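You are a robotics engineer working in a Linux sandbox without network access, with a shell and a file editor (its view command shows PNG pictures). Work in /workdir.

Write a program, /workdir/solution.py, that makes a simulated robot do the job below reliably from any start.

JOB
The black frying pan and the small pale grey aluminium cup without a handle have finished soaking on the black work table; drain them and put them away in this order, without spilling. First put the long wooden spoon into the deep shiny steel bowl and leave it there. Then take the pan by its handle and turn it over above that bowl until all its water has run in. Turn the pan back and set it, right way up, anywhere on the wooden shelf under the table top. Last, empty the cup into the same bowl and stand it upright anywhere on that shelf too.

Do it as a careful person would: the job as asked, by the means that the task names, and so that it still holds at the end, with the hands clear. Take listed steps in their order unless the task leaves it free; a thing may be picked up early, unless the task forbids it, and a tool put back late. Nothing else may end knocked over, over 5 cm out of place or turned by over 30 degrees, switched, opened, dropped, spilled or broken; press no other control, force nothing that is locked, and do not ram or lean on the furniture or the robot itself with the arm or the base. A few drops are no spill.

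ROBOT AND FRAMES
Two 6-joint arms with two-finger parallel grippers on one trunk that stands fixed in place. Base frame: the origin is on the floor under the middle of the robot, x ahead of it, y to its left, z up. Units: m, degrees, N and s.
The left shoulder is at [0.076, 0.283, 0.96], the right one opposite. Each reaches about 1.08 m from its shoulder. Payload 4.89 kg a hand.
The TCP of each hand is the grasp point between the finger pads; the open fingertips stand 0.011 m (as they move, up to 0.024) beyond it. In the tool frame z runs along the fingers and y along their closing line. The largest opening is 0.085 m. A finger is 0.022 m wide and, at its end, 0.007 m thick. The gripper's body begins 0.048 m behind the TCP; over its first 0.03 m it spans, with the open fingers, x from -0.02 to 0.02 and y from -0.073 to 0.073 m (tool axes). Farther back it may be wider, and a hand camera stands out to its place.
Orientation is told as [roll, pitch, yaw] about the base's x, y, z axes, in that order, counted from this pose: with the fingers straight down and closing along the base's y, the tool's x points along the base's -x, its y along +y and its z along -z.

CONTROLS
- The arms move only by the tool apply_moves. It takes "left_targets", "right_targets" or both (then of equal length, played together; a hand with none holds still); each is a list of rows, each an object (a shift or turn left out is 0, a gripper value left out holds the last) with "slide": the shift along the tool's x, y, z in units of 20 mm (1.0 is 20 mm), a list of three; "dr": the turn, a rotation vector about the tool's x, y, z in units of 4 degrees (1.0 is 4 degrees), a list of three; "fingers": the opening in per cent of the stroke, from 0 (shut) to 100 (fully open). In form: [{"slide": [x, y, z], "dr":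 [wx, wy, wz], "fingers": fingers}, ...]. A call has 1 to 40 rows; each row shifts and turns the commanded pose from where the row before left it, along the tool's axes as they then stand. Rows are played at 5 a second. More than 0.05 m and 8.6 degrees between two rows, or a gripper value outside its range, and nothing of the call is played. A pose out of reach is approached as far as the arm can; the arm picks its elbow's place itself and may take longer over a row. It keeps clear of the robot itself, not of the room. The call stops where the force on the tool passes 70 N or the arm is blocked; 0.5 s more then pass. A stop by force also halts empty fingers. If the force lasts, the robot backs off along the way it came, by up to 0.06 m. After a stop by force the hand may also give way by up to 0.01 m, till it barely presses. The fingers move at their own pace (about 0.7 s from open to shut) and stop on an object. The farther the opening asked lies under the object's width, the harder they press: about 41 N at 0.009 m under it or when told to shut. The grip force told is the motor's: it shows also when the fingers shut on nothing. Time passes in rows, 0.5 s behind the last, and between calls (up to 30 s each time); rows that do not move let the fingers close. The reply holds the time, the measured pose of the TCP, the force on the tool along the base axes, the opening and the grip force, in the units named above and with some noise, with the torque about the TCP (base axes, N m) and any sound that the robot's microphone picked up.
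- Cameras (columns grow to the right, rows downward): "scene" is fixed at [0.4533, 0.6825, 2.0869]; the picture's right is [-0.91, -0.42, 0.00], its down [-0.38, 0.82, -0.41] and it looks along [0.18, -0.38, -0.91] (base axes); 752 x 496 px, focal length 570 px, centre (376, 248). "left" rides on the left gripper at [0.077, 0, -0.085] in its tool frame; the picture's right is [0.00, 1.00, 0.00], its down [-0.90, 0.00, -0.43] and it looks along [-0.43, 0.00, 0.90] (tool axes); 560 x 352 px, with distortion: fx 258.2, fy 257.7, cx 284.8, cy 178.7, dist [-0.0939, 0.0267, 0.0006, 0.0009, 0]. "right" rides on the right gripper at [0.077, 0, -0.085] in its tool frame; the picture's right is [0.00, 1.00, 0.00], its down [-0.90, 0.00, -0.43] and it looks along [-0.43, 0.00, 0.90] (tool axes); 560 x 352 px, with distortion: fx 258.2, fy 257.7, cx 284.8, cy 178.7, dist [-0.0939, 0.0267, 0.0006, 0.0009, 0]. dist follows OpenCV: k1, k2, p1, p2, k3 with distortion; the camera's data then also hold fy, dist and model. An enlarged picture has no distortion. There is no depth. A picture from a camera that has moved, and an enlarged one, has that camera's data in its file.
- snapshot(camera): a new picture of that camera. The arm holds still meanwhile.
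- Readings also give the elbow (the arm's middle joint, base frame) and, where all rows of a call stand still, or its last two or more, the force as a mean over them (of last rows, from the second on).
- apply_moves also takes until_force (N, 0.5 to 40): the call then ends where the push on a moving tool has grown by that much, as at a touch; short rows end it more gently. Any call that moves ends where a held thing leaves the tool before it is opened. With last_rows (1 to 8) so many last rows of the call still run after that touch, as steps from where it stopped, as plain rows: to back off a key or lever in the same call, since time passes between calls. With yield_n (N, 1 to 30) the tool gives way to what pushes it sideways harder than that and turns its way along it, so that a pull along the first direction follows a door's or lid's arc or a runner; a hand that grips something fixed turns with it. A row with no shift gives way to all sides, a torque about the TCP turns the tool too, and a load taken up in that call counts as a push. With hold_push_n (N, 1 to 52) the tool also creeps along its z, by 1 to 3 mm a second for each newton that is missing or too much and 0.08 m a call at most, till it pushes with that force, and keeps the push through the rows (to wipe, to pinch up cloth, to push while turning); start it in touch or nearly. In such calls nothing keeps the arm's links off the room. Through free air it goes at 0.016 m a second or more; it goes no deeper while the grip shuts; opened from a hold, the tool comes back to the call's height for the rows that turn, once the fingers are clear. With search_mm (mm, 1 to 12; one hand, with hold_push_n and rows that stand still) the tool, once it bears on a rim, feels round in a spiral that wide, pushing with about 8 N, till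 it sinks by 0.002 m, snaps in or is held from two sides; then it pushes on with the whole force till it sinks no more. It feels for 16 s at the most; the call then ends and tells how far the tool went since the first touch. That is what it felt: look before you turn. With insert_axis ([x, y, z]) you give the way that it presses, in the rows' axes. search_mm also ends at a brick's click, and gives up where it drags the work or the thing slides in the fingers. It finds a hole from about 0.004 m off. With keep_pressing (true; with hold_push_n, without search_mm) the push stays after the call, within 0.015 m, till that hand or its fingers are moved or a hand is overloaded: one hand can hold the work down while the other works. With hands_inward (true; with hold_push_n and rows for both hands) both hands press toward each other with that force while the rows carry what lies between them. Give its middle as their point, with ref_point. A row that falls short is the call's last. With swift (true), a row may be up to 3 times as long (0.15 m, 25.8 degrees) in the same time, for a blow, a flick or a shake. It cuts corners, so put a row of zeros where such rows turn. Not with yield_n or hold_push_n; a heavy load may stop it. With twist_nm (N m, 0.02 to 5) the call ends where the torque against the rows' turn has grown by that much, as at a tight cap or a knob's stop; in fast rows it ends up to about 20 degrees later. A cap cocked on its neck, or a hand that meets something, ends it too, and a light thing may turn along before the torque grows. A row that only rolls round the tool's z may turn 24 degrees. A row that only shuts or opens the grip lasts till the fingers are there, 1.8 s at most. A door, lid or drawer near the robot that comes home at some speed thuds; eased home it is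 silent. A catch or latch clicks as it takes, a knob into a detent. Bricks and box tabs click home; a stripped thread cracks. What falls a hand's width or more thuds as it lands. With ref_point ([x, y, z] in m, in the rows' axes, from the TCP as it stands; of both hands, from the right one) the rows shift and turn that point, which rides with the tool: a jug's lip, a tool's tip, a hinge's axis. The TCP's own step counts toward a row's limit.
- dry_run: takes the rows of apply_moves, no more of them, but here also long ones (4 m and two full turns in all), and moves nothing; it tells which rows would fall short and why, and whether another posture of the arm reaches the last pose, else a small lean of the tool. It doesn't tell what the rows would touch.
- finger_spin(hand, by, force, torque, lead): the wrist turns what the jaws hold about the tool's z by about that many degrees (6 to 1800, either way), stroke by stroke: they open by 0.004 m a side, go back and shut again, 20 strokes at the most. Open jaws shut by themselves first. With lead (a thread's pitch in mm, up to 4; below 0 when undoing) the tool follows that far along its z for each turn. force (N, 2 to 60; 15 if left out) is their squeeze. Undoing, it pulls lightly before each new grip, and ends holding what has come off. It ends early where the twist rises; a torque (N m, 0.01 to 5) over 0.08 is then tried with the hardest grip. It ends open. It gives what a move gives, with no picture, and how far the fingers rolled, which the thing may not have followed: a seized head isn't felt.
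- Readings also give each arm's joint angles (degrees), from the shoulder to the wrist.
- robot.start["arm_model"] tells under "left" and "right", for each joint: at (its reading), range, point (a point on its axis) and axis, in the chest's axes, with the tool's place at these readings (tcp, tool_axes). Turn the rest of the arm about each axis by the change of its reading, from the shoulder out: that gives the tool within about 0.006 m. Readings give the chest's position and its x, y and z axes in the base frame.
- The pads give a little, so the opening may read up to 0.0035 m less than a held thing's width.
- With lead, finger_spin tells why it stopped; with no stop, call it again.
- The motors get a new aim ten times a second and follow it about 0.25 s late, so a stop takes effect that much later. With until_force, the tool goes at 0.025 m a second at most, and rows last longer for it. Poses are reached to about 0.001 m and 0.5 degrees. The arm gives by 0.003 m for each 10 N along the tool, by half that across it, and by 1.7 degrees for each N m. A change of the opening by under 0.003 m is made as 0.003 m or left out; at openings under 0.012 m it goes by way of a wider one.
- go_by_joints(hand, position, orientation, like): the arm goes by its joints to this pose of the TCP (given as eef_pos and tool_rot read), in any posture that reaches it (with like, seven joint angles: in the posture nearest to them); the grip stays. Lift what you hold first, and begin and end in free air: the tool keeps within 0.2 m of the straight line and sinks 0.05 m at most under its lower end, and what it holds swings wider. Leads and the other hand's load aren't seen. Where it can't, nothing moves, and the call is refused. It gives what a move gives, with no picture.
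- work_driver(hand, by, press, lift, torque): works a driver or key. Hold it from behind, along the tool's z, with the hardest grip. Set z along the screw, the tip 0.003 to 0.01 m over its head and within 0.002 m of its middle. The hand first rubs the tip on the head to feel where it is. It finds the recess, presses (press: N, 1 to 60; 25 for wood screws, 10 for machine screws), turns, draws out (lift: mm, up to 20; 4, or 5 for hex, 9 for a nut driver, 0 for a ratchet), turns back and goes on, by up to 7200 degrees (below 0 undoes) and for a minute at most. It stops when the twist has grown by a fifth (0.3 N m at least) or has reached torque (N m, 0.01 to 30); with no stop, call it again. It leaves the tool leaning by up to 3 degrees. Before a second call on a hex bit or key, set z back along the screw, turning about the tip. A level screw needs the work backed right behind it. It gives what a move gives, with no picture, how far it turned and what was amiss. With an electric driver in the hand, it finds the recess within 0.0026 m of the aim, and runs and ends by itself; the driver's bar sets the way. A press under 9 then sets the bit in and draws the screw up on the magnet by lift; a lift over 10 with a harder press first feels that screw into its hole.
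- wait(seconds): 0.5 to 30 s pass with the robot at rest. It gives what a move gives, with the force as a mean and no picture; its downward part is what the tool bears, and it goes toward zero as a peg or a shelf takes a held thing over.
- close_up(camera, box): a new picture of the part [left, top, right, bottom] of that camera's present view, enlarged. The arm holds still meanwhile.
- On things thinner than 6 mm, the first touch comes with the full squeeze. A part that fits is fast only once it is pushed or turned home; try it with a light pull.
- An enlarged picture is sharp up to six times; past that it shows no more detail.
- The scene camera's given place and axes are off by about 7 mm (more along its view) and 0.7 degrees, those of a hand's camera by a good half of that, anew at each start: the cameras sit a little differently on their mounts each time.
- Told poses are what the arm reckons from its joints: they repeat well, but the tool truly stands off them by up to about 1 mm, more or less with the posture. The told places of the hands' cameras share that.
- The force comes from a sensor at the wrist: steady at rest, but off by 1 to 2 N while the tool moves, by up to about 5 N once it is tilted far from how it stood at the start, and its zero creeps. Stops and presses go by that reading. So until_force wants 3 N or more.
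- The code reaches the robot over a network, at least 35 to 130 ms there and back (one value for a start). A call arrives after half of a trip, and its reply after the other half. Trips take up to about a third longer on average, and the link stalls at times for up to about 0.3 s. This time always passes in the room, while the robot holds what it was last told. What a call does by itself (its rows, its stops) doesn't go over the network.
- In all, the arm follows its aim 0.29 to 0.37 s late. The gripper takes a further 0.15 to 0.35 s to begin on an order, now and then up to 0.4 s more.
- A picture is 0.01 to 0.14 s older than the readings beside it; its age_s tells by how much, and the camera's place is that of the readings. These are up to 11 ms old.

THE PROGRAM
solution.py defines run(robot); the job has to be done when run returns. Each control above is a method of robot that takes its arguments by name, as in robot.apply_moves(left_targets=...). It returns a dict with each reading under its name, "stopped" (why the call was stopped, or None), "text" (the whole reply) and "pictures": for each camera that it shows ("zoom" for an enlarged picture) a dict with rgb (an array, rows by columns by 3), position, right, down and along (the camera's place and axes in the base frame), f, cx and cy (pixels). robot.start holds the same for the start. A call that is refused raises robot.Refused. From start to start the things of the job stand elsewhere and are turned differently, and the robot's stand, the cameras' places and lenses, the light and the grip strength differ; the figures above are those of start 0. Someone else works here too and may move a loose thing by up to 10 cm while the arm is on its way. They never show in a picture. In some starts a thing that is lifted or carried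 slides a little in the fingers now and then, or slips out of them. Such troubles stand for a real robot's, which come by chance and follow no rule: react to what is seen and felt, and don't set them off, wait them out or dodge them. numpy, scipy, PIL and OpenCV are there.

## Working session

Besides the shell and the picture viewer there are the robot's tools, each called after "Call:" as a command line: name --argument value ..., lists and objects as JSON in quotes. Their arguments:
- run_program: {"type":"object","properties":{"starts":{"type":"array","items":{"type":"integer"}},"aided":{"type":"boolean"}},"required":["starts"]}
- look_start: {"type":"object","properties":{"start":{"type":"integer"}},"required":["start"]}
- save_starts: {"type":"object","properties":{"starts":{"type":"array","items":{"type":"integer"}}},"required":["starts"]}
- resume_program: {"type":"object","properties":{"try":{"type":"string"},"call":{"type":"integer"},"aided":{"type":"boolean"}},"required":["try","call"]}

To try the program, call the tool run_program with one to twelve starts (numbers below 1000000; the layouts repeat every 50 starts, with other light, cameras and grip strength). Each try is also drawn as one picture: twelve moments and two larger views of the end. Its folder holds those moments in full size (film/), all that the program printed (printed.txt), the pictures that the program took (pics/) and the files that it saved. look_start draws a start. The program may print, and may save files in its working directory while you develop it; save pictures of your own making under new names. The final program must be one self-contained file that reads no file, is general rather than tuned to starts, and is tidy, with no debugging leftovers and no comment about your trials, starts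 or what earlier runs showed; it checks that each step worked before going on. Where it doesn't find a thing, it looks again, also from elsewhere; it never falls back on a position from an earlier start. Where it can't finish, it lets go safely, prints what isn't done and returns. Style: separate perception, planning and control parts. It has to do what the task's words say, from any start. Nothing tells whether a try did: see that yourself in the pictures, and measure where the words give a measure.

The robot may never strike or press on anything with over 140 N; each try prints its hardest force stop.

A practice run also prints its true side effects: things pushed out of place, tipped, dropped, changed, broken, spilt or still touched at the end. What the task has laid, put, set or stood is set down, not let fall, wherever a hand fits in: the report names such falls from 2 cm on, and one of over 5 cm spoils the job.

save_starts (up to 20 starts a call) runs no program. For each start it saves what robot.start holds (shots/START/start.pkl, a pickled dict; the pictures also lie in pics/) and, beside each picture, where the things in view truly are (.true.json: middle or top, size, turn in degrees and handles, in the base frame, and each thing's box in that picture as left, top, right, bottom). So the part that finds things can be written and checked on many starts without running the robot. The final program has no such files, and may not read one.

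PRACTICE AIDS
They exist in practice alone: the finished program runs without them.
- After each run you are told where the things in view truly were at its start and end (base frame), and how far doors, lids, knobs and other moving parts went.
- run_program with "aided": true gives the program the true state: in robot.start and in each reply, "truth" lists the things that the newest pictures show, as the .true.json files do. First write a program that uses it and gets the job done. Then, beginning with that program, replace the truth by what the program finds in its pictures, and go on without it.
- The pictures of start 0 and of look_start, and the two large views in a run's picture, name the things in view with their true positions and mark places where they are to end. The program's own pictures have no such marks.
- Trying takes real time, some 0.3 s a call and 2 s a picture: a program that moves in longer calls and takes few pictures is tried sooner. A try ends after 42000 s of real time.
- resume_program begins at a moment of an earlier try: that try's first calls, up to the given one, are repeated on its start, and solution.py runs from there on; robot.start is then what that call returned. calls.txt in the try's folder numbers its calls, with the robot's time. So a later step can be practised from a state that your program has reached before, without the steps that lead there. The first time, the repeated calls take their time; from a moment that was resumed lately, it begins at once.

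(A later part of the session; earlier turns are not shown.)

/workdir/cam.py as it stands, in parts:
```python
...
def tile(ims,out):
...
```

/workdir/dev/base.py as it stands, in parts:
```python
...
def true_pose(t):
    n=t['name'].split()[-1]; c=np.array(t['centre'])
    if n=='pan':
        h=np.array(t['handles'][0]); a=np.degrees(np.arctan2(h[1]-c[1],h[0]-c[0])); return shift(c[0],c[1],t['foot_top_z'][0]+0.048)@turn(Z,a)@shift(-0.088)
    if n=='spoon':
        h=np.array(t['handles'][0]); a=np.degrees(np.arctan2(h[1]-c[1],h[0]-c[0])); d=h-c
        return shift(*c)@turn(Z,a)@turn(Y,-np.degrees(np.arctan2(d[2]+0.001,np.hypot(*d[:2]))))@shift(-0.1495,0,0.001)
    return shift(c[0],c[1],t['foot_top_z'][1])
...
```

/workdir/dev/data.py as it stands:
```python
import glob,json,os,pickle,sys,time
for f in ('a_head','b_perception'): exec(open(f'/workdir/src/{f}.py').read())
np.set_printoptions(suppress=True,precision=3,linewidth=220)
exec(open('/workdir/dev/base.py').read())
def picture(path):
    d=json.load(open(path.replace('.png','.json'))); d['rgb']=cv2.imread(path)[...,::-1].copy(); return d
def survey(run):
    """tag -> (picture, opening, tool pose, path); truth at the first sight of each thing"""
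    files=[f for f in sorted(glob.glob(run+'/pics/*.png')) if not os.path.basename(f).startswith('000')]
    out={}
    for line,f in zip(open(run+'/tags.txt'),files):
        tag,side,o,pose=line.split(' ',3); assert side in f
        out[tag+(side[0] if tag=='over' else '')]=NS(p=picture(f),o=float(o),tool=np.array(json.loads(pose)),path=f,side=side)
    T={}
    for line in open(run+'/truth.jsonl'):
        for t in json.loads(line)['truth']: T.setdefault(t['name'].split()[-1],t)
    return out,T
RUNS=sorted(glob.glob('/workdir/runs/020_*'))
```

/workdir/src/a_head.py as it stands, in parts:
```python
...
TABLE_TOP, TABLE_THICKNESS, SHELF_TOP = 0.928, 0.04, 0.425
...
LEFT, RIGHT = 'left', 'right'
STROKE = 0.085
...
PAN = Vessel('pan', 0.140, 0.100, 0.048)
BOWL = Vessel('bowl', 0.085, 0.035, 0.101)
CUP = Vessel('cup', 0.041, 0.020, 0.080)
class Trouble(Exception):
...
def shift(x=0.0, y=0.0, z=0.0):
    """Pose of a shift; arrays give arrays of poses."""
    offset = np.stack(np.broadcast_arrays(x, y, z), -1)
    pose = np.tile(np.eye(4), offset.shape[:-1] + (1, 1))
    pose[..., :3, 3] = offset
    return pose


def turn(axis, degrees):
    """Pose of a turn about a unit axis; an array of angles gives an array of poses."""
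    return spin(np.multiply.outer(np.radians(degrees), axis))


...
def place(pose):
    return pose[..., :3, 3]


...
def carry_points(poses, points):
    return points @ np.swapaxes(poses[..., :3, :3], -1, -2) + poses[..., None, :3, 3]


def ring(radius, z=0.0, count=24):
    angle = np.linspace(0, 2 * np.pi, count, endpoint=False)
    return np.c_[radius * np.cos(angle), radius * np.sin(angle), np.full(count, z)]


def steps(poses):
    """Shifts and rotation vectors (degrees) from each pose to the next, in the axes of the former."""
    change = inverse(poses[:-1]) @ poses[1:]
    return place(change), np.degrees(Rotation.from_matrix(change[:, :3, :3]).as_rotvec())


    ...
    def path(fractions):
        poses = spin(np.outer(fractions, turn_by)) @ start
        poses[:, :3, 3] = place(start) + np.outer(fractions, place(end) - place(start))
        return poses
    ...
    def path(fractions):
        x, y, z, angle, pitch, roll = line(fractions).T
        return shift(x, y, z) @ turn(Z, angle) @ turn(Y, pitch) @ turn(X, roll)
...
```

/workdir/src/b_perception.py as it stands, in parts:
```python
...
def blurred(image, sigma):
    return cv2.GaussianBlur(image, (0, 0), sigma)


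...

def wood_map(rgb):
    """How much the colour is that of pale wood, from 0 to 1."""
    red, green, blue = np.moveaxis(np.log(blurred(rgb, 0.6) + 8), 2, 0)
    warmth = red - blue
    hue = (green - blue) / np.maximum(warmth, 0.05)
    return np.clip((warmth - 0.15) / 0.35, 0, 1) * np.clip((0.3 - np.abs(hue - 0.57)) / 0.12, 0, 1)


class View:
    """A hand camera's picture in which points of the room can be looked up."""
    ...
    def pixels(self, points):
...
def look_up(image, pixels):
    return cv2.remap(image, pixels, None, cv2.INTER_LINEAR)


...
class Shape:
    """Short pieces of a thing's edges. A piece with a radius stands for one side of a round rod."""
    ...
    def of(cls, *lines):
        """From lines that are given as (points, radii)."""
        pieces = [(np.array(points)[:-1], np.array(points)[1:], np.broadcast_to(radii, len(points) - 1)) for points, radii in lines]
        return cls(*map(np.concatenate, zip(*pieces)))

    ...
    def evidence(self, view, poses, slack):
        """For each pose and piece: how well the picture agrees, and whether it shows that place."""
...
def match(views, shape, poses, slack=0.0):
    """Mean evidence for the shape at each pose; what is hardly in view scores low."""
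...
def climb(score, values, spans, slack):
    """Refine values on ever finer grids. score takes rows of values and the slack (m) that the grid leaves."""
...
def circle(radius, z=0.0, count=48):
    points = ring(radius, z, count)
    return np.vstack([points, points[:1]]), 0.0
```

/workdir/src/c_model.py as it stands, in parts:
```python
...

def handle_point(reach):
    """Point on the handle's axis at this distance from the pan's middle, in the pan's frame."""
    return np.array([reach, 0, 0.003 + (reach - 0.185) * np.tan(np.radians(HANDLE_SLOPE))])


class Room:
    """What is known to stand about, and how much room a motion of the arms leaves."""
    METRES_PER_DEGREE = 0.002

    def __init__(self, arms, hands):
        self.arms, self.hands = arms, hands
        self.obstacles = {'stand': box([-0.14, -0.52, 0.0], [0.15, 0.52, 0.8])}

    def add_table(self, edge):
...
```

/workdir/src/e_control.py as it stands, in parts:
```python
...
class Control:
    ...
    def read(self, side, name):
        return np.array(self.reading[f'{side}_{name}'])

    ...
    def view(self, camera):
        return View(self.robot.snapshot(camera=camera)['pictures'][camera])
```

View /workdir/v/a.jpg

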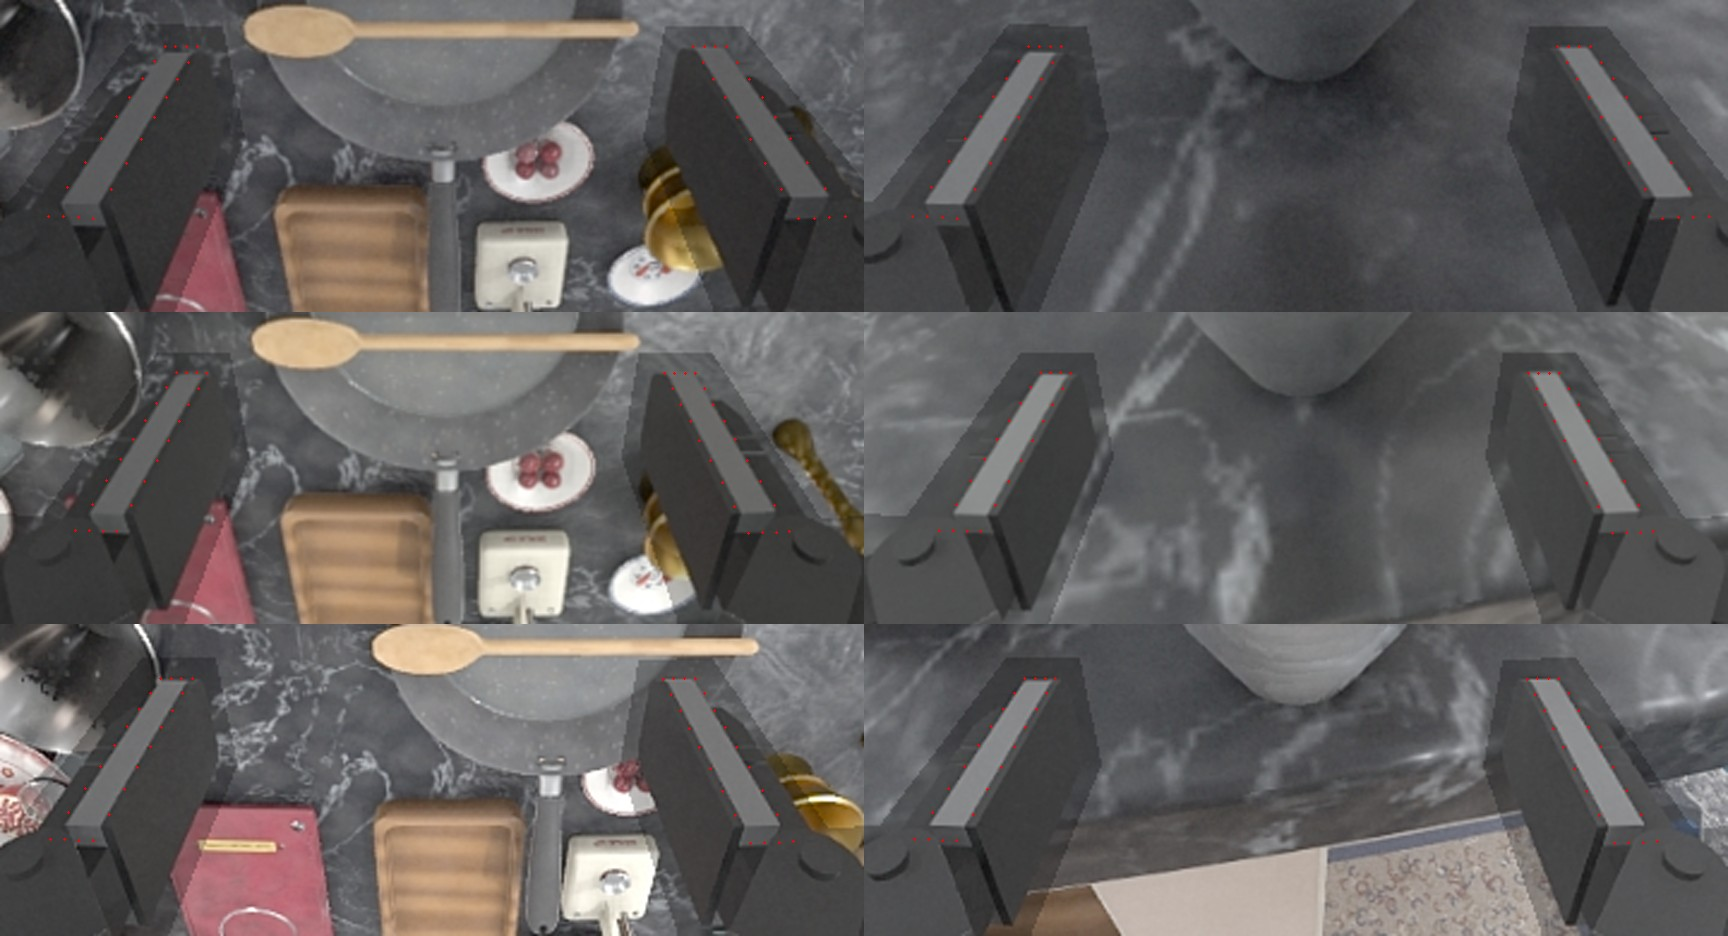

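```bash
cd /workdir; cat > /tmp/p3.py <<'EOF'
exec(open('/workdir/dev/data.py').read())
def line(a,b,n): return np.linspace(a,b,n+1),0.0
def fingers(a=0.001,b=0.007,tip=0.011,base=-0.0265,o=0.085):
    L=[]
    for s in (1,-1):
        i,u=s*(o/2+a),s*(o/2+b)
        L+=[line((0.011,i,tip),(0.011,i,base),8),line((0.011,u,tip),(0.011,u,base),8),line((0.011,i,tip),(0.011,u,tip),3),line((0.011,i,base),(0.011,u,base),3)]
    return Shape.of(*L)
def cal(views,sh,e=None):
    def score(o,sl): return sum(sh.evidence(v,v.tool@shift(*-o.T),sl)[0].mean(1) for v in views)/len(views)
    if e is None:
        g=np.array(list(product(np.arange(-0.009,0.0091,0.001),np.arange(-0.009,0.0091,0.001),np.arange(-0.012,0.0121,0.001)))); e=g[score(g,0.0005).argmax()]
    return climb(score,e,[0.0006]*3,0.0004)
D=[]
for run in RUNS:
    S,T=survey(run); D.append([View(S[k].p,S[k].o) for k in ('overl','pan','cupnear')])
for base in (-0.0265,-0.025,-0.0235,-0.022):
    R=[cal(v,fingers(base=base)) for v in D]; E=np.array([r[0] for r in R]); print(base,np.mean([r[1] for r in R]).round(3),E.mean(0)*1000,E.std(0)*1000)
E0=[cal(v,fingers(base=-0.0235))[0] for v in D]
for a,b in product((0.0007,0.001,0.0013,0.0016),(0.0064,0.0067,0.007,0.0073)):
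    R=[cal(v,fingers(a,b,base=-0.0235),e) for v,e in zip(D,E0)]; E=np.array([r[0] for r in R]); print(a,b,np.mean([r[1] for r in R]).round(3),E.mean(0)*1000)
EOF
OMP_NUM_THREADS=1 python3 /tmp/p3.py
```

```text
-0.0265 0.504 [-0.124  0.49   3.488] [2.157 2.617 3.805]
-0.025 0.526 [-0.091  0.481  3.276] [2.127 2.624 4.001]
-0.0235 0.564 [-0.068  0.485  3.668] [2.162 2.607 3.958]
-0.022 0.518 [-0.12   0.494  4.582] [2.156 2.607 3.904]
0.0007 0.0064 0.619 [-0.739  0.468  4.395]
0.0007 0.0067 0.554 [-0.453  0.486  4.057]
0.0007 0.007 0.494 [0.134 0.423 3.42 ]
0.0007 0.0073 0.489 [0.792 0.483 2.595]
0.001 0.0064 0.667 [-0.552  0.48   4.213]
0.001 0.0067 0.628 [-0.329  0.473  3.94 ]
0.001 0.007 0.564 [-0.068  0.485  3.675]
0.001 0.0073 0.497 [0.479 0.473 3.095]
0.0013 0.0064 0.681 [-0.367  0.489  3.997]
0.0013 0.0067 0.672 [-0.149  0.477  3.772]
0.0013 0.007 0.635 [0.082 0.479 3.501]
0.0013 0.0073 0.573 [0.335 0.49  3.27 ]
0.0016 0.0064 0.659 [-0.183  0.487  3.831]
0.0016 0.0067 0.682 [0.044 0.485 3.57 ]
0.0016 0.007 0.674 [0.276 0.492 3.312]
0.0016 0.0073 0.64 [0.491 0.491 3.129]
```

```bash
cd /workdir; cat >> src/b_perception.py <<'EOF'


def segment(start, end, count):
    return np.linspace(start, end, count + 1), 0.0


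def mount_error(views):
    """How far a camera sits off its told place, in the tool's axes: told by the pale sides of the open fingers."""
    lines = []
    for side in (1, -1):
        corners = [(0.011, side * (STROKE / 2 + y), z) for y, z in ((0.0014, 0.008), (0.0065, 0.008), (0.0065, -0.0265), (0.0014, -0.0265))]
        lines += [segment(corners[k - 1], corners[k], 3 if k % 2 else 7) for k in range(4)]
    fingers = Shape.of(*lines)

    def score(errors, slack):
        return sum(fingers.evidence(view, view.tool @ shift(*-errors.T), slack)[0].mean(1) for view in views) / len(views)
    errors = np.array(list(product(*(np.arange(-most, most + 1) * 0.001 for most in (10, 10, 14)))))
    error, fit = climb(score, errors[score(errors, 0.0005).argmax()], 0.0006, 0.0004)
    return error if fit > 0.3 else np.zeros(3)
EOF
cat >> dev/data.py <<'EOF'
def load(run):
    S,T=survey(run); f=f'/tmp/cal_{os.path.basename(run)}.pkl'
    if os.path.exists(f): E=pickle.load(open(f,'rb'))
    else: E={side:mount_error([View(S[t].p,S[t].o)]) for side,t in ((LEFT,'overl'),(RIGHT,'overr'))}; pickle.dump(E,open(f,'wb'))
    return {k:View(v.p,v.o,E[v.side]) for k,v in S.items()},T,E
EOF
cat > /tmp/p4.py <<'EOF'
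exec(open('/workdir/dev/data.py').read())
D=[load(r) for r in RUNS]
print(np.array([np.r_[d[2][LEFT],d[2][RIGHT]] for d in D]).T.round(4)*1000)
for V,tags in ((PAN,('overl','pan','spoon','pinch')),(BOWL,('overl','overr','watch')),(CUP,('overr','cupfar','cupnear','cupgrip'))):
  for tag in tags:
    best_=None
    for dr in (0.001,0,-0.001,-0.002):
        sh=Shape.of(circle(V.radius+dr)); R=[]
        for W,T,E in D:
            true=place(true_pose(T[V.name]))[:2]; sc=lambda o,sl:match([W[tag]],sh,shift(*o.T,TABLE_TOP+V.height),sl)
            g=true+np.array(list(product(np.arange(-0.012,0.0121,0.002),repeat=2)))
            v,s=climb(sc,g[sc(g,0.001).argmax()],0.001,0.0007); R.append([*(v-true)*1000,s])
        R=np.array(R); print(V.name,tag,dr,'mean',R.mean(0).round(2),'sd',R.std(0).round(2),'max',np.abs(R[:,:2]).max(0).round(1),'min',R[:,2].min().round(2))
EOF
OMP_NUM_THREADS=1 python3 /tmp/p4.py
```

```text
[[-4.6  2.9 -0.1  0.9  0.5 -3.6 -0.4 -2.   0.   2.7 -0.2  0.7]
 [-0.1  1.8  3.3  3.2 -1.3 -4.2  2.9  4.9 -0.9 -0.7 -0.2 -2.8]
 [ 3.6 -2.5  0.2  0.9  1.1 -2.5  3.9  5.4  6.4 -8.6 -0.2  0.9]
 [ 2.5 -1.  -7.2  2.3 -2.3 -1.6 -1.5  2.9 -2.8 -0.5 -2.2  4.3]
 [-2.3  0.9 -0.6 -3.3 -1.1 -2.7  0.  -3.3  4.  -0.2  1.2 -2.4]
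 [-0.3  2.3  4.3 -4.2  7.1 -2.2  7.3  1.1  7.6  0.1  7.2 -7.4]]
pan overl 0.001 mean [ 2.14 -2.42  0.37] sd [2.27 2.07 0.02] max [5.8 6.6] min 0.33
pan overl 0 mean [ 1.69 -2.72  0.38] sd [2.25 2.04 0.03] max [5.2 7.1] min 0.34
pan overl -0.001 mean [ 1.01 -2.91  0.35] sd [1.94 1.99 0.04] max [4.4 6.9] min 0.28
pan overl -0.002 mean [-0.34 -2.89  0.3 ] sd [1.36 1.79 0.05] max [3.6 7.3] min 0.23
pan pan 0.001 mean [-0.58 -1.97  0.36] sd [1.2  1.71 0.02] max [2.7 4.9] min 0.31
pan pan 0 mean [ 0.23 -2.03  0.39] sd [1.09 1.54 0.01] max [2.  4.5] min 0.37
pan pan -0.001 mean [ 0.39 -1.48  0.36] sd [1.28 1.68 0.02] max [2.4 4.3] min 0.32
pan pan -0.002 mean [0.05 0.34 0.29] sd [1.33 1.48 0.02] max [2.1 4. ] min 0.27
pan spoon 0.001 mean [-0.27 -3.53  0.32] sd [1.04 1.71 0.03] max [1.7 5.8] min 0.25
pan spoon 0 mean [-0.28 -3.36  0.28] sd [1.53 1.87 0.06] max [4.1 6.6] min 0.19
pan spoon -0.001 mean [-2.14 -4.24  0.22] sd [1.58 1.58 0.04] max [4.7 6.7] min 0.18
pan spoon -0.002 mean [-2.56 -4.5   0.19] sd [3.26 1.43 0.02] max [7.8 7.8] min 0.16
pan pinch 0.001 mean [-1.96 -0.64  0.23] sd [0.73 1.28 0.02] max [3.1 3. ] min 0.2
pan pinch 0 mean [-0.88 -1.15  0.24] sd [0.78 1.24 0.02] max [2.4 2.8] min 0.2
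pan pinch -0.001 mean [ 0.12 -1.16  0.24] sd [0.84 1.17 0.03] max [2.1 2.6] min 0.19
pan pinch -0.002 mean [ 1.13 -1.34  0.24] sd [0.92 1.23 0.03] max [3.2 3.4] min 0.19
bowl overl 0.001 mean [ 2.48 -0.85  0.34] sd [2.95 3.01 0.04] max [8.9 6.9] min 0.27
bowl overl 0 mean [ 2.71 -0.88  0.36] sd [3.44 3.52 0.03] max [8.4 7.4] min 0.32
bowl overl -0.001 mean [ 3.12 -2.05  0.38] sd [3.32 4.15 0.03] max [7.7 7.5] min 0.36
bowl overl -0.002 mean [ 2.8  -3.09  0.38] sd [2.88 2.71 0.03] max [6.8 7.5] min 0.35
bowl overr 0.001 mean [ 2.85 -2.44  0.35] sd [2.86 3.11 0.04] max [7.3 5.8] min 0.27
bowl overr 0 mean [ 1.87 -1.76  0.37] sd [3.28 3.34 0.04] max [7.3 5.2] min 0.32
bowl overr -0.001 mean [ 0.88 -1.44  0.38] sd [3.03 3.52 0.03] max [6.2 5.4] min 0.34
bowl overr -0.002 mean [ 1.46 -0.25  0.38] sd [2.21 2.79 0.03] max [5.8 5.8] min 0.34
bowl watch 0.001 mean [0.55 1.83 0.33] sd [3.24 5.96 0.03] max [ 4.7 14.5] min 0.28
bowl watch 0 mean [0.71 5.03 0.36] sd [2.38 4.4  0.03] max [ 4.3 14.2] min 0.3
bowl watch -0.001 mean [0.99 4.67 0.4 ] sd [1.67 3.73 0.03] max [ 3.6 13.9] min 0.35
bowl watch -0.002 mean [0.82 3.98 0.42] sd [1.61 3.75 0.03] max [ 2.8 13.2] min 0.37
cup overr 0.001 mean [-0.14 -0.31  0.5 ] sd [1.81 1.25 0.03] max [3.7 2.8] min 0.45
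cup overr 0 mean [ 2.54 -0.13  0.45] sd [2.59 2.33 0.02] max [6.9 4.7] min 0.41
cup overr -0.001 mean [ 2.88 -0.47  0.42] sd [1.85 2.07 0.02] max [5.9 3.8] min 0.39
cup overr -0.002 mean [ 0.99 -0.7   0.36] sd [1.64 2.65 0.02] max [3.2 4.6] min 0.33
cup cupfar 0.001 mean [0.48 0.11 0.53] sd [1.68 0.68 0.05] max [5.3 1.4] min 0.45
cup cupfar 0 mean [1.99 0.11 0.45] sd [2.26 0.88 0.05] max [4.8 1.8] min 0.34
cup cupfar -0.001 mean [2.37 0.26 0.36] sd [1.95 0.79 0.04] max [6.2 1.7] min 0.28
cup cupfar -0.002 mean [ 0.88 -1.59  0.27] sd [2.73 2.79 0.01] max [5.3 4.4] min 0.24
cup cupnear 0.001 mean [ 1.16 -0.01  0.48] sd [1.73 0.77 0.05] max [4.3 1.4] min 0.36
cup cupnear 0 mean [1.43 0.   0.4 ] sd [2.25 0.86 0.06] max [4.4 1.5] min 0.32
cup cupnear -0.001 mean [2.13 0.11 0.31] sd [0.9  1.67 0.05] max [3.5 4. ] min 0.22
cup cupnear -0.002 mean [1.15 0.05 0.24] sd [3.28 3.09 0.02] max [9.2 4. ] min 0.2
cup cupgrip 0.001 mean [0.94 0.14 0.46] sd [0.85 0.29 0.09] max [2.6 0.5] min 0.21
cup cupgrip 0 mean [2.04 0.33 0.35] sd [1.74 0.82 0.08] max [4.9 2. ] min 0.2
cup cupgrip -0.001 mean [2.78 0.01 0.28] sd [1.46 1.69 0.04] max [5.7 3.6] min 0.19
cup cupgrip -0.002 mean [3.56 0.45 0.23] sd [2.6  1.61 0.04] max [7.5 3.8] min 0.14
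```

```bash
cd /workdir; cat > /tmp/p1.py <<'EOF'
exec(open('/workdir/dev/data.py').read())
sys.path.insert(0,'/workdir'); from cam import tile
SH={PAN:Shape.of(circle(0.14,0,72)),BOWL:Shape.of(circle(0.0835,0,64)),CUP:Shape.of(circle(0.042))}
def scan(views,V,xs,ys,step):
    sh=SH[V]; XX,YY=np.meshgrid(np.arange(*xs,step),np.arange(*ys,step),indexing='ij')
    s=match(views,sh,shift(XX.ravel(),YY.ravel(),TABLE_TOP+V.height),0.5*step).reshape(XX.shape); out=[]
    for k in range(6):
        i=np.unravel_index(s.argmax(),s.shape); c=np.array([XX[i],YY[i]])
        v,sc=climb(lambda o,sl:match(views,sh,shift(*o.T,TABLE_TOP+V.height),sl),c,[0.003,0.003],0.002); out.append((v,sc,s[i]))
        s[np.hypot(XX-c[0],YY-c[1])<0.02]=-1
    return out
for run in RUNS:
    W,T,E=load(run); line=run[-3:]; t=time.time(); off=T['pan']['centre'][1]-0.5
    for V in (PAN,BOWL,CUP):
        true=place(true_pose(T[V.name]))[:2]; o=scan([W['overl'],W['overr']],V,(0.55,0.95),(-0.4,1.0),0.005)
        good=[x for x in o if np.linalg.norm(x[0]-true)<0.015]; bad=sorted([x for x in o if np.linalg.norm(x[0]-true)>=0.015],key=lambda x:-x[1])
        line+=f" | {V.name} "+(f"{((good[0][0]-true)*1000).round(0)} {good[0][1]:.2f}" if good else 'MISS')+" bad "+' '.join(f"{b[1]:.2f}@{b[0][0]:.2f},{b[0][1]-off:.2f}" for b in bad[:2])
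    print(line)
EOF
OMP_NUM_THREADS=1 python3 /tmp/p1.py
```

```text
101 | pan [ 4. -4.] 0.36 bad 0.16@0.90,-0.10 0.15@0.77,0.14 | bowl [ 2. -2.] 0.32 bad 0.44@0.86,-0.06 0.44@0.86,-0.06 | cup [-4.  0.] 0.50 bad 0.32@0.86,-0.21 0.32@0.86,-0.21
103 | pan [ 1. -0.] 0.44 bad 0.16@0.68,0.48 0.15@0.79,0.19 | bowl [ 4. -0.] 0.39 bad 0.35@0.86,-0.06 0.21@0.87,-0.40 | cup [ 3. -2.] 0.50 bad 0.34@0.84,0.58 0.28@0.88,-0.21
105 | pan [-2. -3.] 0.41 bad 0.16@0.81,-0.25 0.15@0.95,-0.01 | bowl [-0. -3.] 0.38 bad 0.35@0.86,-0.07 0.22@0.67,0.48 | cup [-0. -0.] 0.48 bad 0.30@0.84,0.56 0.25@0.91,0.73
108 | pan [ 1. -1.] 0.36 bad 0.18@0.68,0.47 0.16@0.93,-0.10 | bowl [3. 2.] 0.43 bad 0.30@0.87,-0.06 0.30@0.87,-0.06 | cup [ 3. -0.] 0.46 bad 0.33@0.87,-0.21 0.33@0.87,-0.21
110 | pan [ 2. -4.] 0.40 bad 0.15@0.87,0.63 0.15@0.94,-0.10 | bowl [ 1. -6.] 0.39 bad 0.38@0.86,-0.06 0.23@0.86,-0.39 | cup [-1. -1.] 0.50 bad 0.32@0.85,0.58 0.30@0.87,-0.21
113 | pan [-0. -2.] 0.41 bad 0.16@0.95,0.76 0.15@0.92,-0.10 | bowl [-0. -2.] 0.42 bad 0.40@0.86,-0.06 0.21@0.95,0.73 | cup [ 2. -1.] 0.46 bad 0.33@0.84,0.58 0.31@0.86,-0.21
117 | pan [ 6. -5.] 0.29 bad 0.15@0.79,0.17 0.15@0.68,0.47 | bowl [ 4. -3.] 0.36 bad 0.42@0.86,-0.05 0.22@0.86,-0.38 | cup [-0.  2.] 0.52 bad 0.29@0.86,-0.20 0.29@0.85,0.58
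122 | pan [ 1. -7.] 0.31 bad 0.18@0.94,-0.10 0.17@0.68,0.47 | bowl [ 3. -3.] 0.31 bad 0.35@0.86,-0.05 0.22@0.87,-0.39 | cup [2. 1.] 0.48 bad 0.33@0.86,-0.20 0.29@0.84,0.57
129 | pan [ 1. -1.] 0.43 bad 0.15@0.69,0.01 0.15@0.85,-0.37 | bowl [ 2. -2.] 0.41 bad 0.38@0.86,-0.06 0.25@0.86,-0.39 | cup [-0. -2.] 0.49 bad 0.34@0.84,0.58 0.28@0.87,-0.21
132 | pan [ 1. -0.] 0.42 bad 0.14@0.59,-0.51 0.14@0.63,-0.52 | bowl [-0.  0.] 0.34 bad 0.32@0.86,-0.09 0.23@0.67,0.46 | cup [0. 1.] 0.52 bad 0.21@0.84,-0.56 0.21@0.83,-0.01
133 | pan [ 1. -0.] 0.49 bad 0.15@0.90,-0.46 0.14@0.77,-0.44 | bowl [-2. -0.] 0.43 bad 0.38@0.86,-0.07 0.25@0.86,-0.46 | cup [-0.  0.] 0.51 bad 0.33@0.84,0.56 0.22@0.87,-0.25
135 | pan [ 3. -1.] 0.34 bad 0.15@0.89,-0.09 0.15@0.88,-0.07 | bowl [ 4. -2.] 0.37 bad 0.32@0.86,-0.06 0.21@0.96,0.73 | cup [ 4. -1.] 0.45 bad 0.32@0.86,-0.21 0.30@0.85,0.58
```

```bash
cd /workdir; cat >> /tmp/p1.py <<'EOF'
def tone(v,V,c):
    pts=shift(*c,TABLE_TOP+V.height); P=carry_points(pts,np.vstack([ring(V.radius*k,0,12) for k in (0.3,0.6,0.85)]))[None]; px=v.pixels(P); seen=look_up(v.free,px)[0]>0.9
    if seen.sum()<15: return '-'
    rgb=look_up(v.rgb,px)[0][seen]; g=np.median(rgb.mean(1))/np.percentile(v.rgb.mean(2),90); ch=np.mean(np.ptp(np.log(rgb+15),axis=1)); return f'{g:.2f},{ch:.2f}'
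for run in RUNS:
    W,T,E=load(run); off=T['pan']['centre'][1]-0.5
    print(run[-3:],*[f"{n} "+' '.join(tone(W[t],V,c) for t in tags)+' |' for n,V,c,tags in (('bowl',BOWL,T['bowl']['centre'][:2],('overl','overr','watch')),('cup',CUP,T['cup']['centre'][:2],('overr','watch','cupfar','cupnear')),('plate',BOWL,(0.86,off-0.06),('overl','overr')),('s1',CUP,(0.86,off-0.21),('overr',)),('s2',CUP,(0.845,off+0.58),('overl',)))])
EOF
OMP_NUM_THREADS=1 python3 /tmp/p1.py | tail -12
```

```text
101 bowl 0.14,0.04 0.14,0.05 0.26,0.05 | cup 0.54,0.16 0.46,0.16 0.81,0.09 1.15,0.07 | plate 0.56,0.12 1.06,0.13 | s1 - | s2 0.63,0.18 |
103 bowl 0.17,0.06 0.17,0.03 0.19,0.04 | cup 0.53,0.10 - 0.78,0.06 1.06,0.05 | plate 0.61,0.11 1.13,0.17 | s1 - | s2 0.93,0.24 |
105 bowl 0.20,0.04 0.19,0.04 0.17,0.04 | cup 0.52,0.12 0.50,0.12 0.85,0.07 1.14,0.06 | plate 1.13,0.05 1.07,0.17 | s1 1.37,0.04 | s2 - |
108 bowl 0.12,0.03 0.14,0.10 0.15,0.10 | cup 0.51,0.02 - 0.74,0.11 1.07,0.10 | plate 0.60,0.10 1.17,0.28 | s1 - | s2 0.76,0.18 |
110 bowl 0.14,0.03 0.11,0.06 0.23,0.08 | cup 0.51,0.05 0.44,0.04 0.73,0.08 1.01,0.07 | plate 0.52,0.13 1.12,0.24 | s1 - | s2 0.60,0.19 |
113 bowl 0.19,0.06 0.20,0.07 0.17,0.09 | cup 0.48,0.20 0.46,0.21 0.80,0.08 1.21,0.06 | plate 0.69,0.09 1.10,0.15 | s1 - | s2 0.75,0.19 |
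117 bowl 0.15,0.05 0.11,0.06 0.20,0.06 | cup 0.50,0.12 - 0.66,0.11 1.00,0.10 | plate 0.70,0.11 1.12,0.16 | s1 - | s2 0.74,0.18 |
122 bowl 0.17,0.04 0.16,0.06 0.19,0.06 | cup 0.50,0.06 0.49,0.06 0.78,0.08 1.11,0.07 | plate 0.65,0.13 1.10,0.22 | s1 - | s2 0.82,0.18 |
129 bowl 0.14,0.02 0.17,0.04 0.27,0.05 | cup 0.52,0.08 0.50,0.08 0.78,0.10 1.07,0.09 | plate 0.63,0.10 1.09,0.18 | s1 1.35,0.00 | s2 0.84,0.17 |
132 bowl 0.13,0.04 0.40,0.08 0.33,0.09 | cup 0.55,0.04 0.45,0.04 0.86,0.07 1.13,0.06 | plate - 1.00,0.26 | s1 1.37,0.02 | s2 - |
133 bowl - 0.36,0.04 0.26,0.04 | cup 0.58,0.08 0.47,0.06 0.78,0.03 1.04,0.03 | plate 1.22,0.06 1.03,0.22 | s1 1.49,0.03 | s2 - |
135 bowl 0.18,0.04 0.14,0.05 0.18,0.05 | cup 0.50,0.17 0.49,0.16 0.76,0.08 1.09,0.07 | plate 0.70,0.10 1.03,0.15 | s1 - | s2 0.68,0.20 |
```

```bash
cd /workdir; cat > /tmp/p5.py <<'EOF'
exec(open('/workdir/dev/data.py').read())
def make(sig,k,loc,w,noise):
    def edge_map(rgb):
        grey=blurred(np.log(rgb.mean(2)+15),sig); gy,gx=np.gradient(grey); gxy,gxx=np.gradient(gx); gyy=np.gradient(gy,axis=0); bend=k*(gxx+gyy)
        e=np.dstack([gx*gx-gy*gy+bend*(gxx-gyy),2*gx*gy+2*bend*gxy]); en=gx*gx+gy*gy+k*(gxx**2+gyy**2+2*gxy**2)
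        return e/(en+w*blurred(en,loc)+noise)[...,None]
    return edge_map
D=[load(r) for r in RUNS]
SH={PAN:Shape.of(circle(0.14,0,72)),BOWL:Shape.of(circle(0.0835,0,64)),CUP:Shape.of(circle(0.0415))}
rng=np.random.default_rng(0)
for cfg in ((0.7,0,5,1,1e-4),(0.7,2,5,1,1e-4),(0.7,4,5,1,1e-4),(0.7,2,5,0.4,1e-4),(0.7,2,3,1,3e-5),(0.5,2,5,1,1e-4),(1.0,3,5,1,5e-5)):
    edge_map=make(*cfg); l=str(cfg)
    for V,tag in ((PAN,'overl'),(PAN,'pan'),(BOWL,'overr'),(BOWL,'watch'),(CUP,'overr'),(CUP,'cupfar'),(CUP,'cupnear')):
        R=[]; sh=SH[V]
        for W,T,E in D:
            true=place(true_pose(T[V.name]))[:2]; sc=lambda o,sl:match([W[tag]],sh,shift(*o.T,TABLE_TOP+V.height),sl)
            g=true+np.array(list(product(np.arange(-0.012,0.0121,0.002),repeat=2)))
            v,s=climb(sc,g[sc(g,0.001).argmax()],0.001,0.0007)
            g=true+rng.uniform(-0.1,0.1,(3000,2)); g=g[np.linalg.norm(g-true,axis=1)>0.02]; R.append([*(v-true)*1000,s,sc(g,0).max()])
        R=np.array(R); l+=f' | {np.hypot(*R[:,:2].std(0)):.1f} {R[:,2].min():.2f}/{R[:,3].max():.2f}'
    print(l)
    for W,T,E in D:
        for v in W.values(): v.maps.clear()
EOF
OMP_NUM_THREADS=1 python3 /tmp/p5.py
```

```text
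(0.7, 0, 5, 1, 0.0001) | 2.9 0.36/0.13 | 1.9 0.40/0.13 | 4.0 0.35/0.16 | 4.1 0.35/0.24 | 3.8 0.42/0.21 | 2.5 0.41/0.29 | 1.9 0.28/0.28
(0.7, 2, 5, 1, 0.0001) | 2.8 0.37/0.13 | 1.9 0.39/0.13 | 3.2 0.39/0.16 | 4.5 0.37/0.31 | 2.1 0.47/0.28 | 1.5 0.43/0.29 | 1.9 0.35/0.31
(0.7, 4, 5, 1, 0.0001) | 2.9 0.35/0.13 | 1.9 0.38/0.14 | 2.8 0.38/0.15 | 3.8 0.38/0.31 | 2.1 0.46/0.20 | 1.3 0.43/0.29 | 1.6 0.37/0.32
(0.7, 2, 5, 0.4, 0.0001) | 2.9 0.46/0.18 | 2.0 0.49/0.18 | 3.1 0.47/0.22 | 4.3 0.47/0.39 | 2.2 0.57/0.33 | 1.6 0.54/0.42 | 2.1 0.47/0.40
(0.7, 2, 3, 1, 3e-05) | 2.8 0.35/0.13 | 2.0 0.37/0.14 | 3.3 0.35/0.15 | 4.6 0.34/0.29 | 2.1 0.44/0.18 | 1.6 0.40/0.27 | 2.3 0.35/0.30
(0.5, 2, 5, 1, 0.0001) | 2.8 0.37/0.13 | 2.0 0.39/0.14 | 3.4 0.38/0.15 | 4.6 0.38/0.28 | 2.1 0.47/0.25 | 1.6 0.43/0.27 | 1.9 0.34/0.30
(1.0, 3, 5, 1, 5e-05) | 2.8 0.36/0.14 | 2.0 0.38/0.14 | 2.9 0.38/0.17 | 3.8 0.36/0.31 | 2.0 0.46/0.25 | 1.3 0.42/0.33 | 1.5 0.37/0.32
```

```bash
cd /workdir; python3 - <<'EOF'
s=open('src/b_perception.py').read()
old=s[s.index("def edge_map"):s.index("def wood_map")]
new='''def edge_map(rgb):
    """Strength of edges and thin lines relative to their surroundings, with their direction as a doubled angle."""
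    gy, gx = np.gradient(blurred(np.log(rgb.mean(2) + 15), 0.7))
    (gxy, gxx), gyy = np.gradient(2 * gx), np.gradient(2 * gy, axis=0)
    energy = gx ** 2 + gy ** 2 + gxx ** 2 + gyy ** 2 + 2 * gxy ** 2
    directed = np.dstack([gx ** 2 - gy ** 2 + gxx ** 2 - gyy ** 2, 2 * (gx * gy + gxy * (gxx + gyy))])
    return directed / (energy + blurred(energy, 5) + 1e-4)[..., None]


'''
open('src/b_perception.py','w').write(s.replace(old,new))
EOF
rm /tmp/cal_*; cat > /tmp/p6.py <<'EOF'
exec(open('/workdir/dev/data.py').read())
sys.path.insert(0,'/workdir'); from cam import tile
D=[load(r) for r in RUNS]
print(np.array([np.r_[d[2][LEFT],d[2][RIGHT]] for d in D]).T.round(4)*1000)
def rect(v,pose,xs,ys,res):
    XX,YY=np.meshgrid(np.arange(*xs,res),np.arange(*ys,res)); P=carry_points(pose,np.c_[XX.ravel(),YY.ravel(),0*XX.ravel()]).reshape(*XX.shape,3)
    im=look_up(v.rgb,v.pixels(P))[...,::-1]; im=(255*(im/255)**0.7).astype(np.uint8).copy()
    for g in np.arange(np.ceil(xs[0]/0.02),xs[1]/0.02)*0.02: i=int((g-xs[0])/res); cv2.line(im,(i,0),(i,8),(0,255,0)); cv2.putText(im,f'{g:.2f}',(i,18),0,0.35,(0,255,255))
    for g in np.arange(np.ceil(ys[0]/0.01),ys[1]/0.01)*0.01: i=int((g-ys[0])/res); im[i,::6]=(0,255,0)
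    return im
rows=[]
for W,T,E in D[1:4]:
    rows.append([rect(W['pan'],true_pose(T['spoon']),(-0.02,0.32),(-0.035,0.035),0.0004),rect(W['pinch'],true_pose(T['pan'])@shift(*handle_point(0.0))@turn(Y,-12),(0.1,0.34),(-0.035,0.035),0.0004)])
    rows.append([rect(W['spoon'],true_pose(T['spoon']),(-0.02,0.32),(-0.035,0.035),0.0004),rect(W['pan'],true_pose(T['pan'])@shift(*handle_point(0.0))@turn(Y,-12),(0.1,0.34),(-0.035,0.035),0.0004)])
tile(rows,'/workdir/v/a.jpg')
EOF
OMP_NUM_THREADS=1 python3 /tmp/p6.py
```

```text
[[-4.5  2.9  0.   0.8  0.7 -3.6 -0.3 -1.8  0.3  2.5  0.1  0.7]
 [-0.2  1.9  3.4  3.2 -1.3 -4.1  2.8  4.9 -0.9 -0.6 -0.3 -2.8]
 [ 3.9 -2.9  0.1  1.   1.2 -2.5  3.9  5.3  6.3 -8.4 -0.3  0.7]
 [ 2.6 -1.  -7.1  2.2 -2.1 -1.5 -1.2  2.8 -2.7 -0.5 -2.2  4.3]
 [-2.2  1.  -0.6 -3.2 -1.1 -2.7 -0.  -3.4  3.9 -0.4  1.2 -2.1]
 [-0.5  2.4  4.2 -4.   7.1 -2.4  6.3  1.3  7.5 -0.   7.1 -7.5]]Traceback (most recent call last):
  File "/tmp/p6.py", line 13, in <module>
    rows.append([rect(W['pan'],true_pose(T['spoon']),(-0.02,0.32),(-0.035,0.035),0.0004),rect(W['pinch'],true_pose(T['pan'])@shift(*handle_point(0.0))@turn(Y,-12),(0.1,0.34),(-0.035,0.035),0.0004)])
                                                                                                                                    ^^^^^^^^^^^^
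NameError: name 'handle_point' is not defined
```

View /workdir/v/a.jpg

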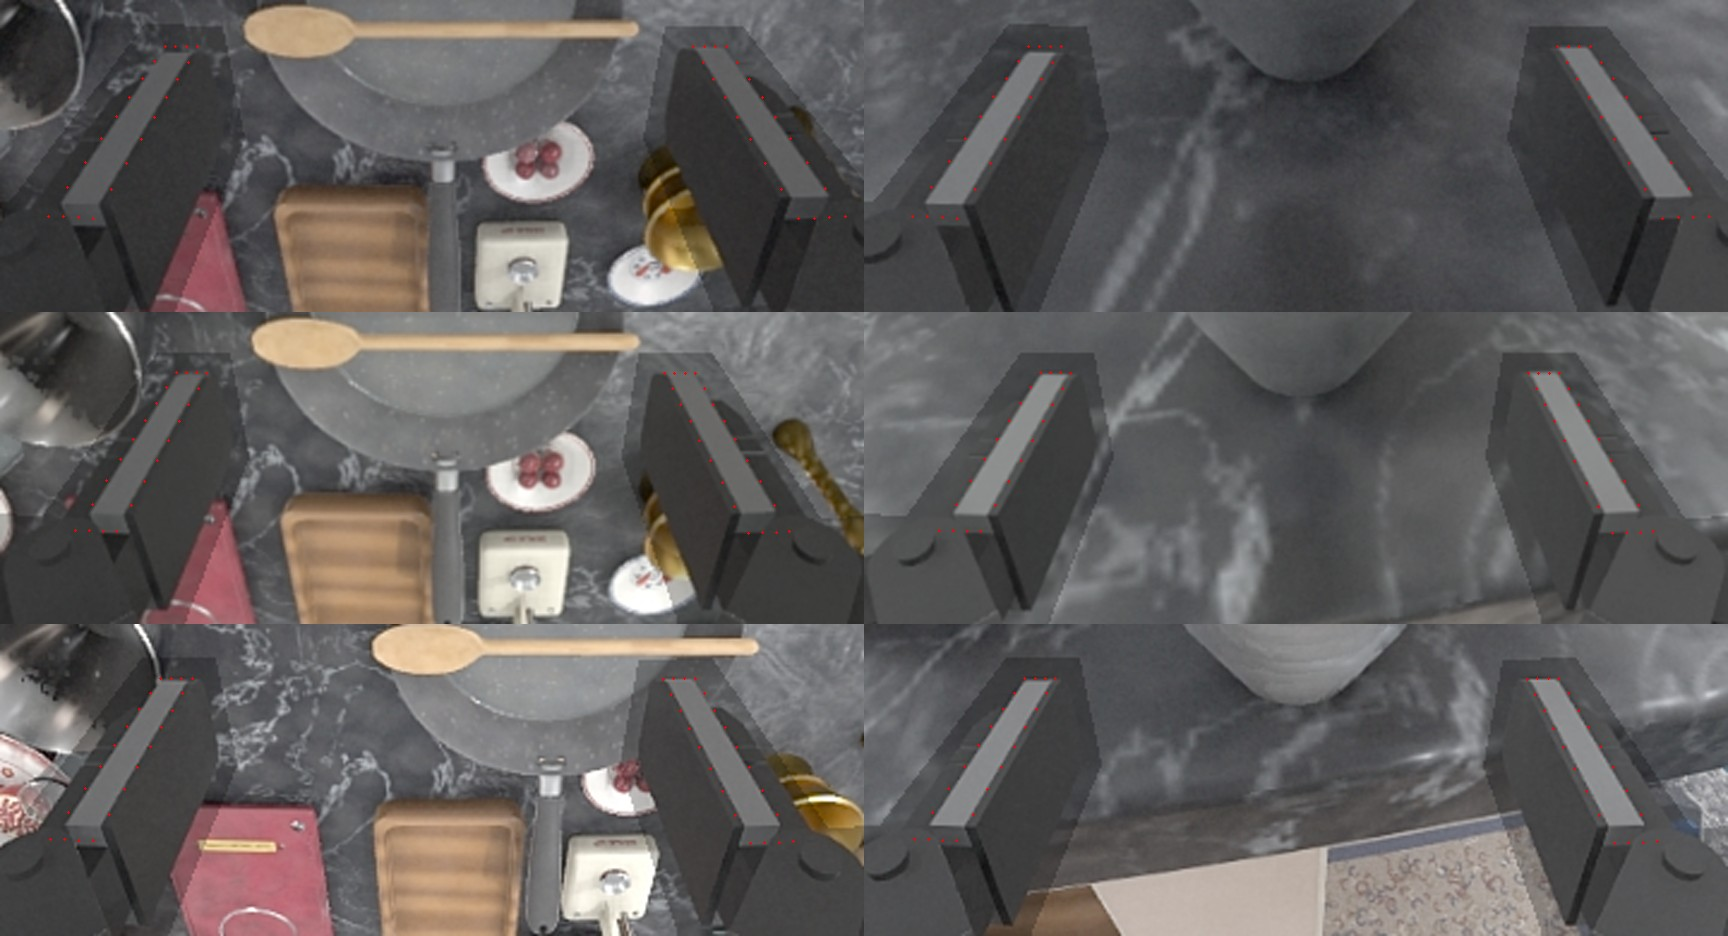

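```bash
cd /workdir; python3 - <<'EOF'
s=open('src/c_model.py').read()
f=s[s.index("def handle_point"):s.index("class Room")]
open('src/c_model.py','w').write(s.replace(f,''))
h=open('src/a_head.py').read()
h=h.replace("def steps(poses):",f+"def steps(poses):").rstrip('\n')+'\n\n\n'
open('src/a_head.py','w').write(h)
EOF
OMP_NUM_THREADS=1 python3 /tmp/p6.py >/dev/null && cp v/a.jpg v/b.jpg
```

```text
(no output)
```

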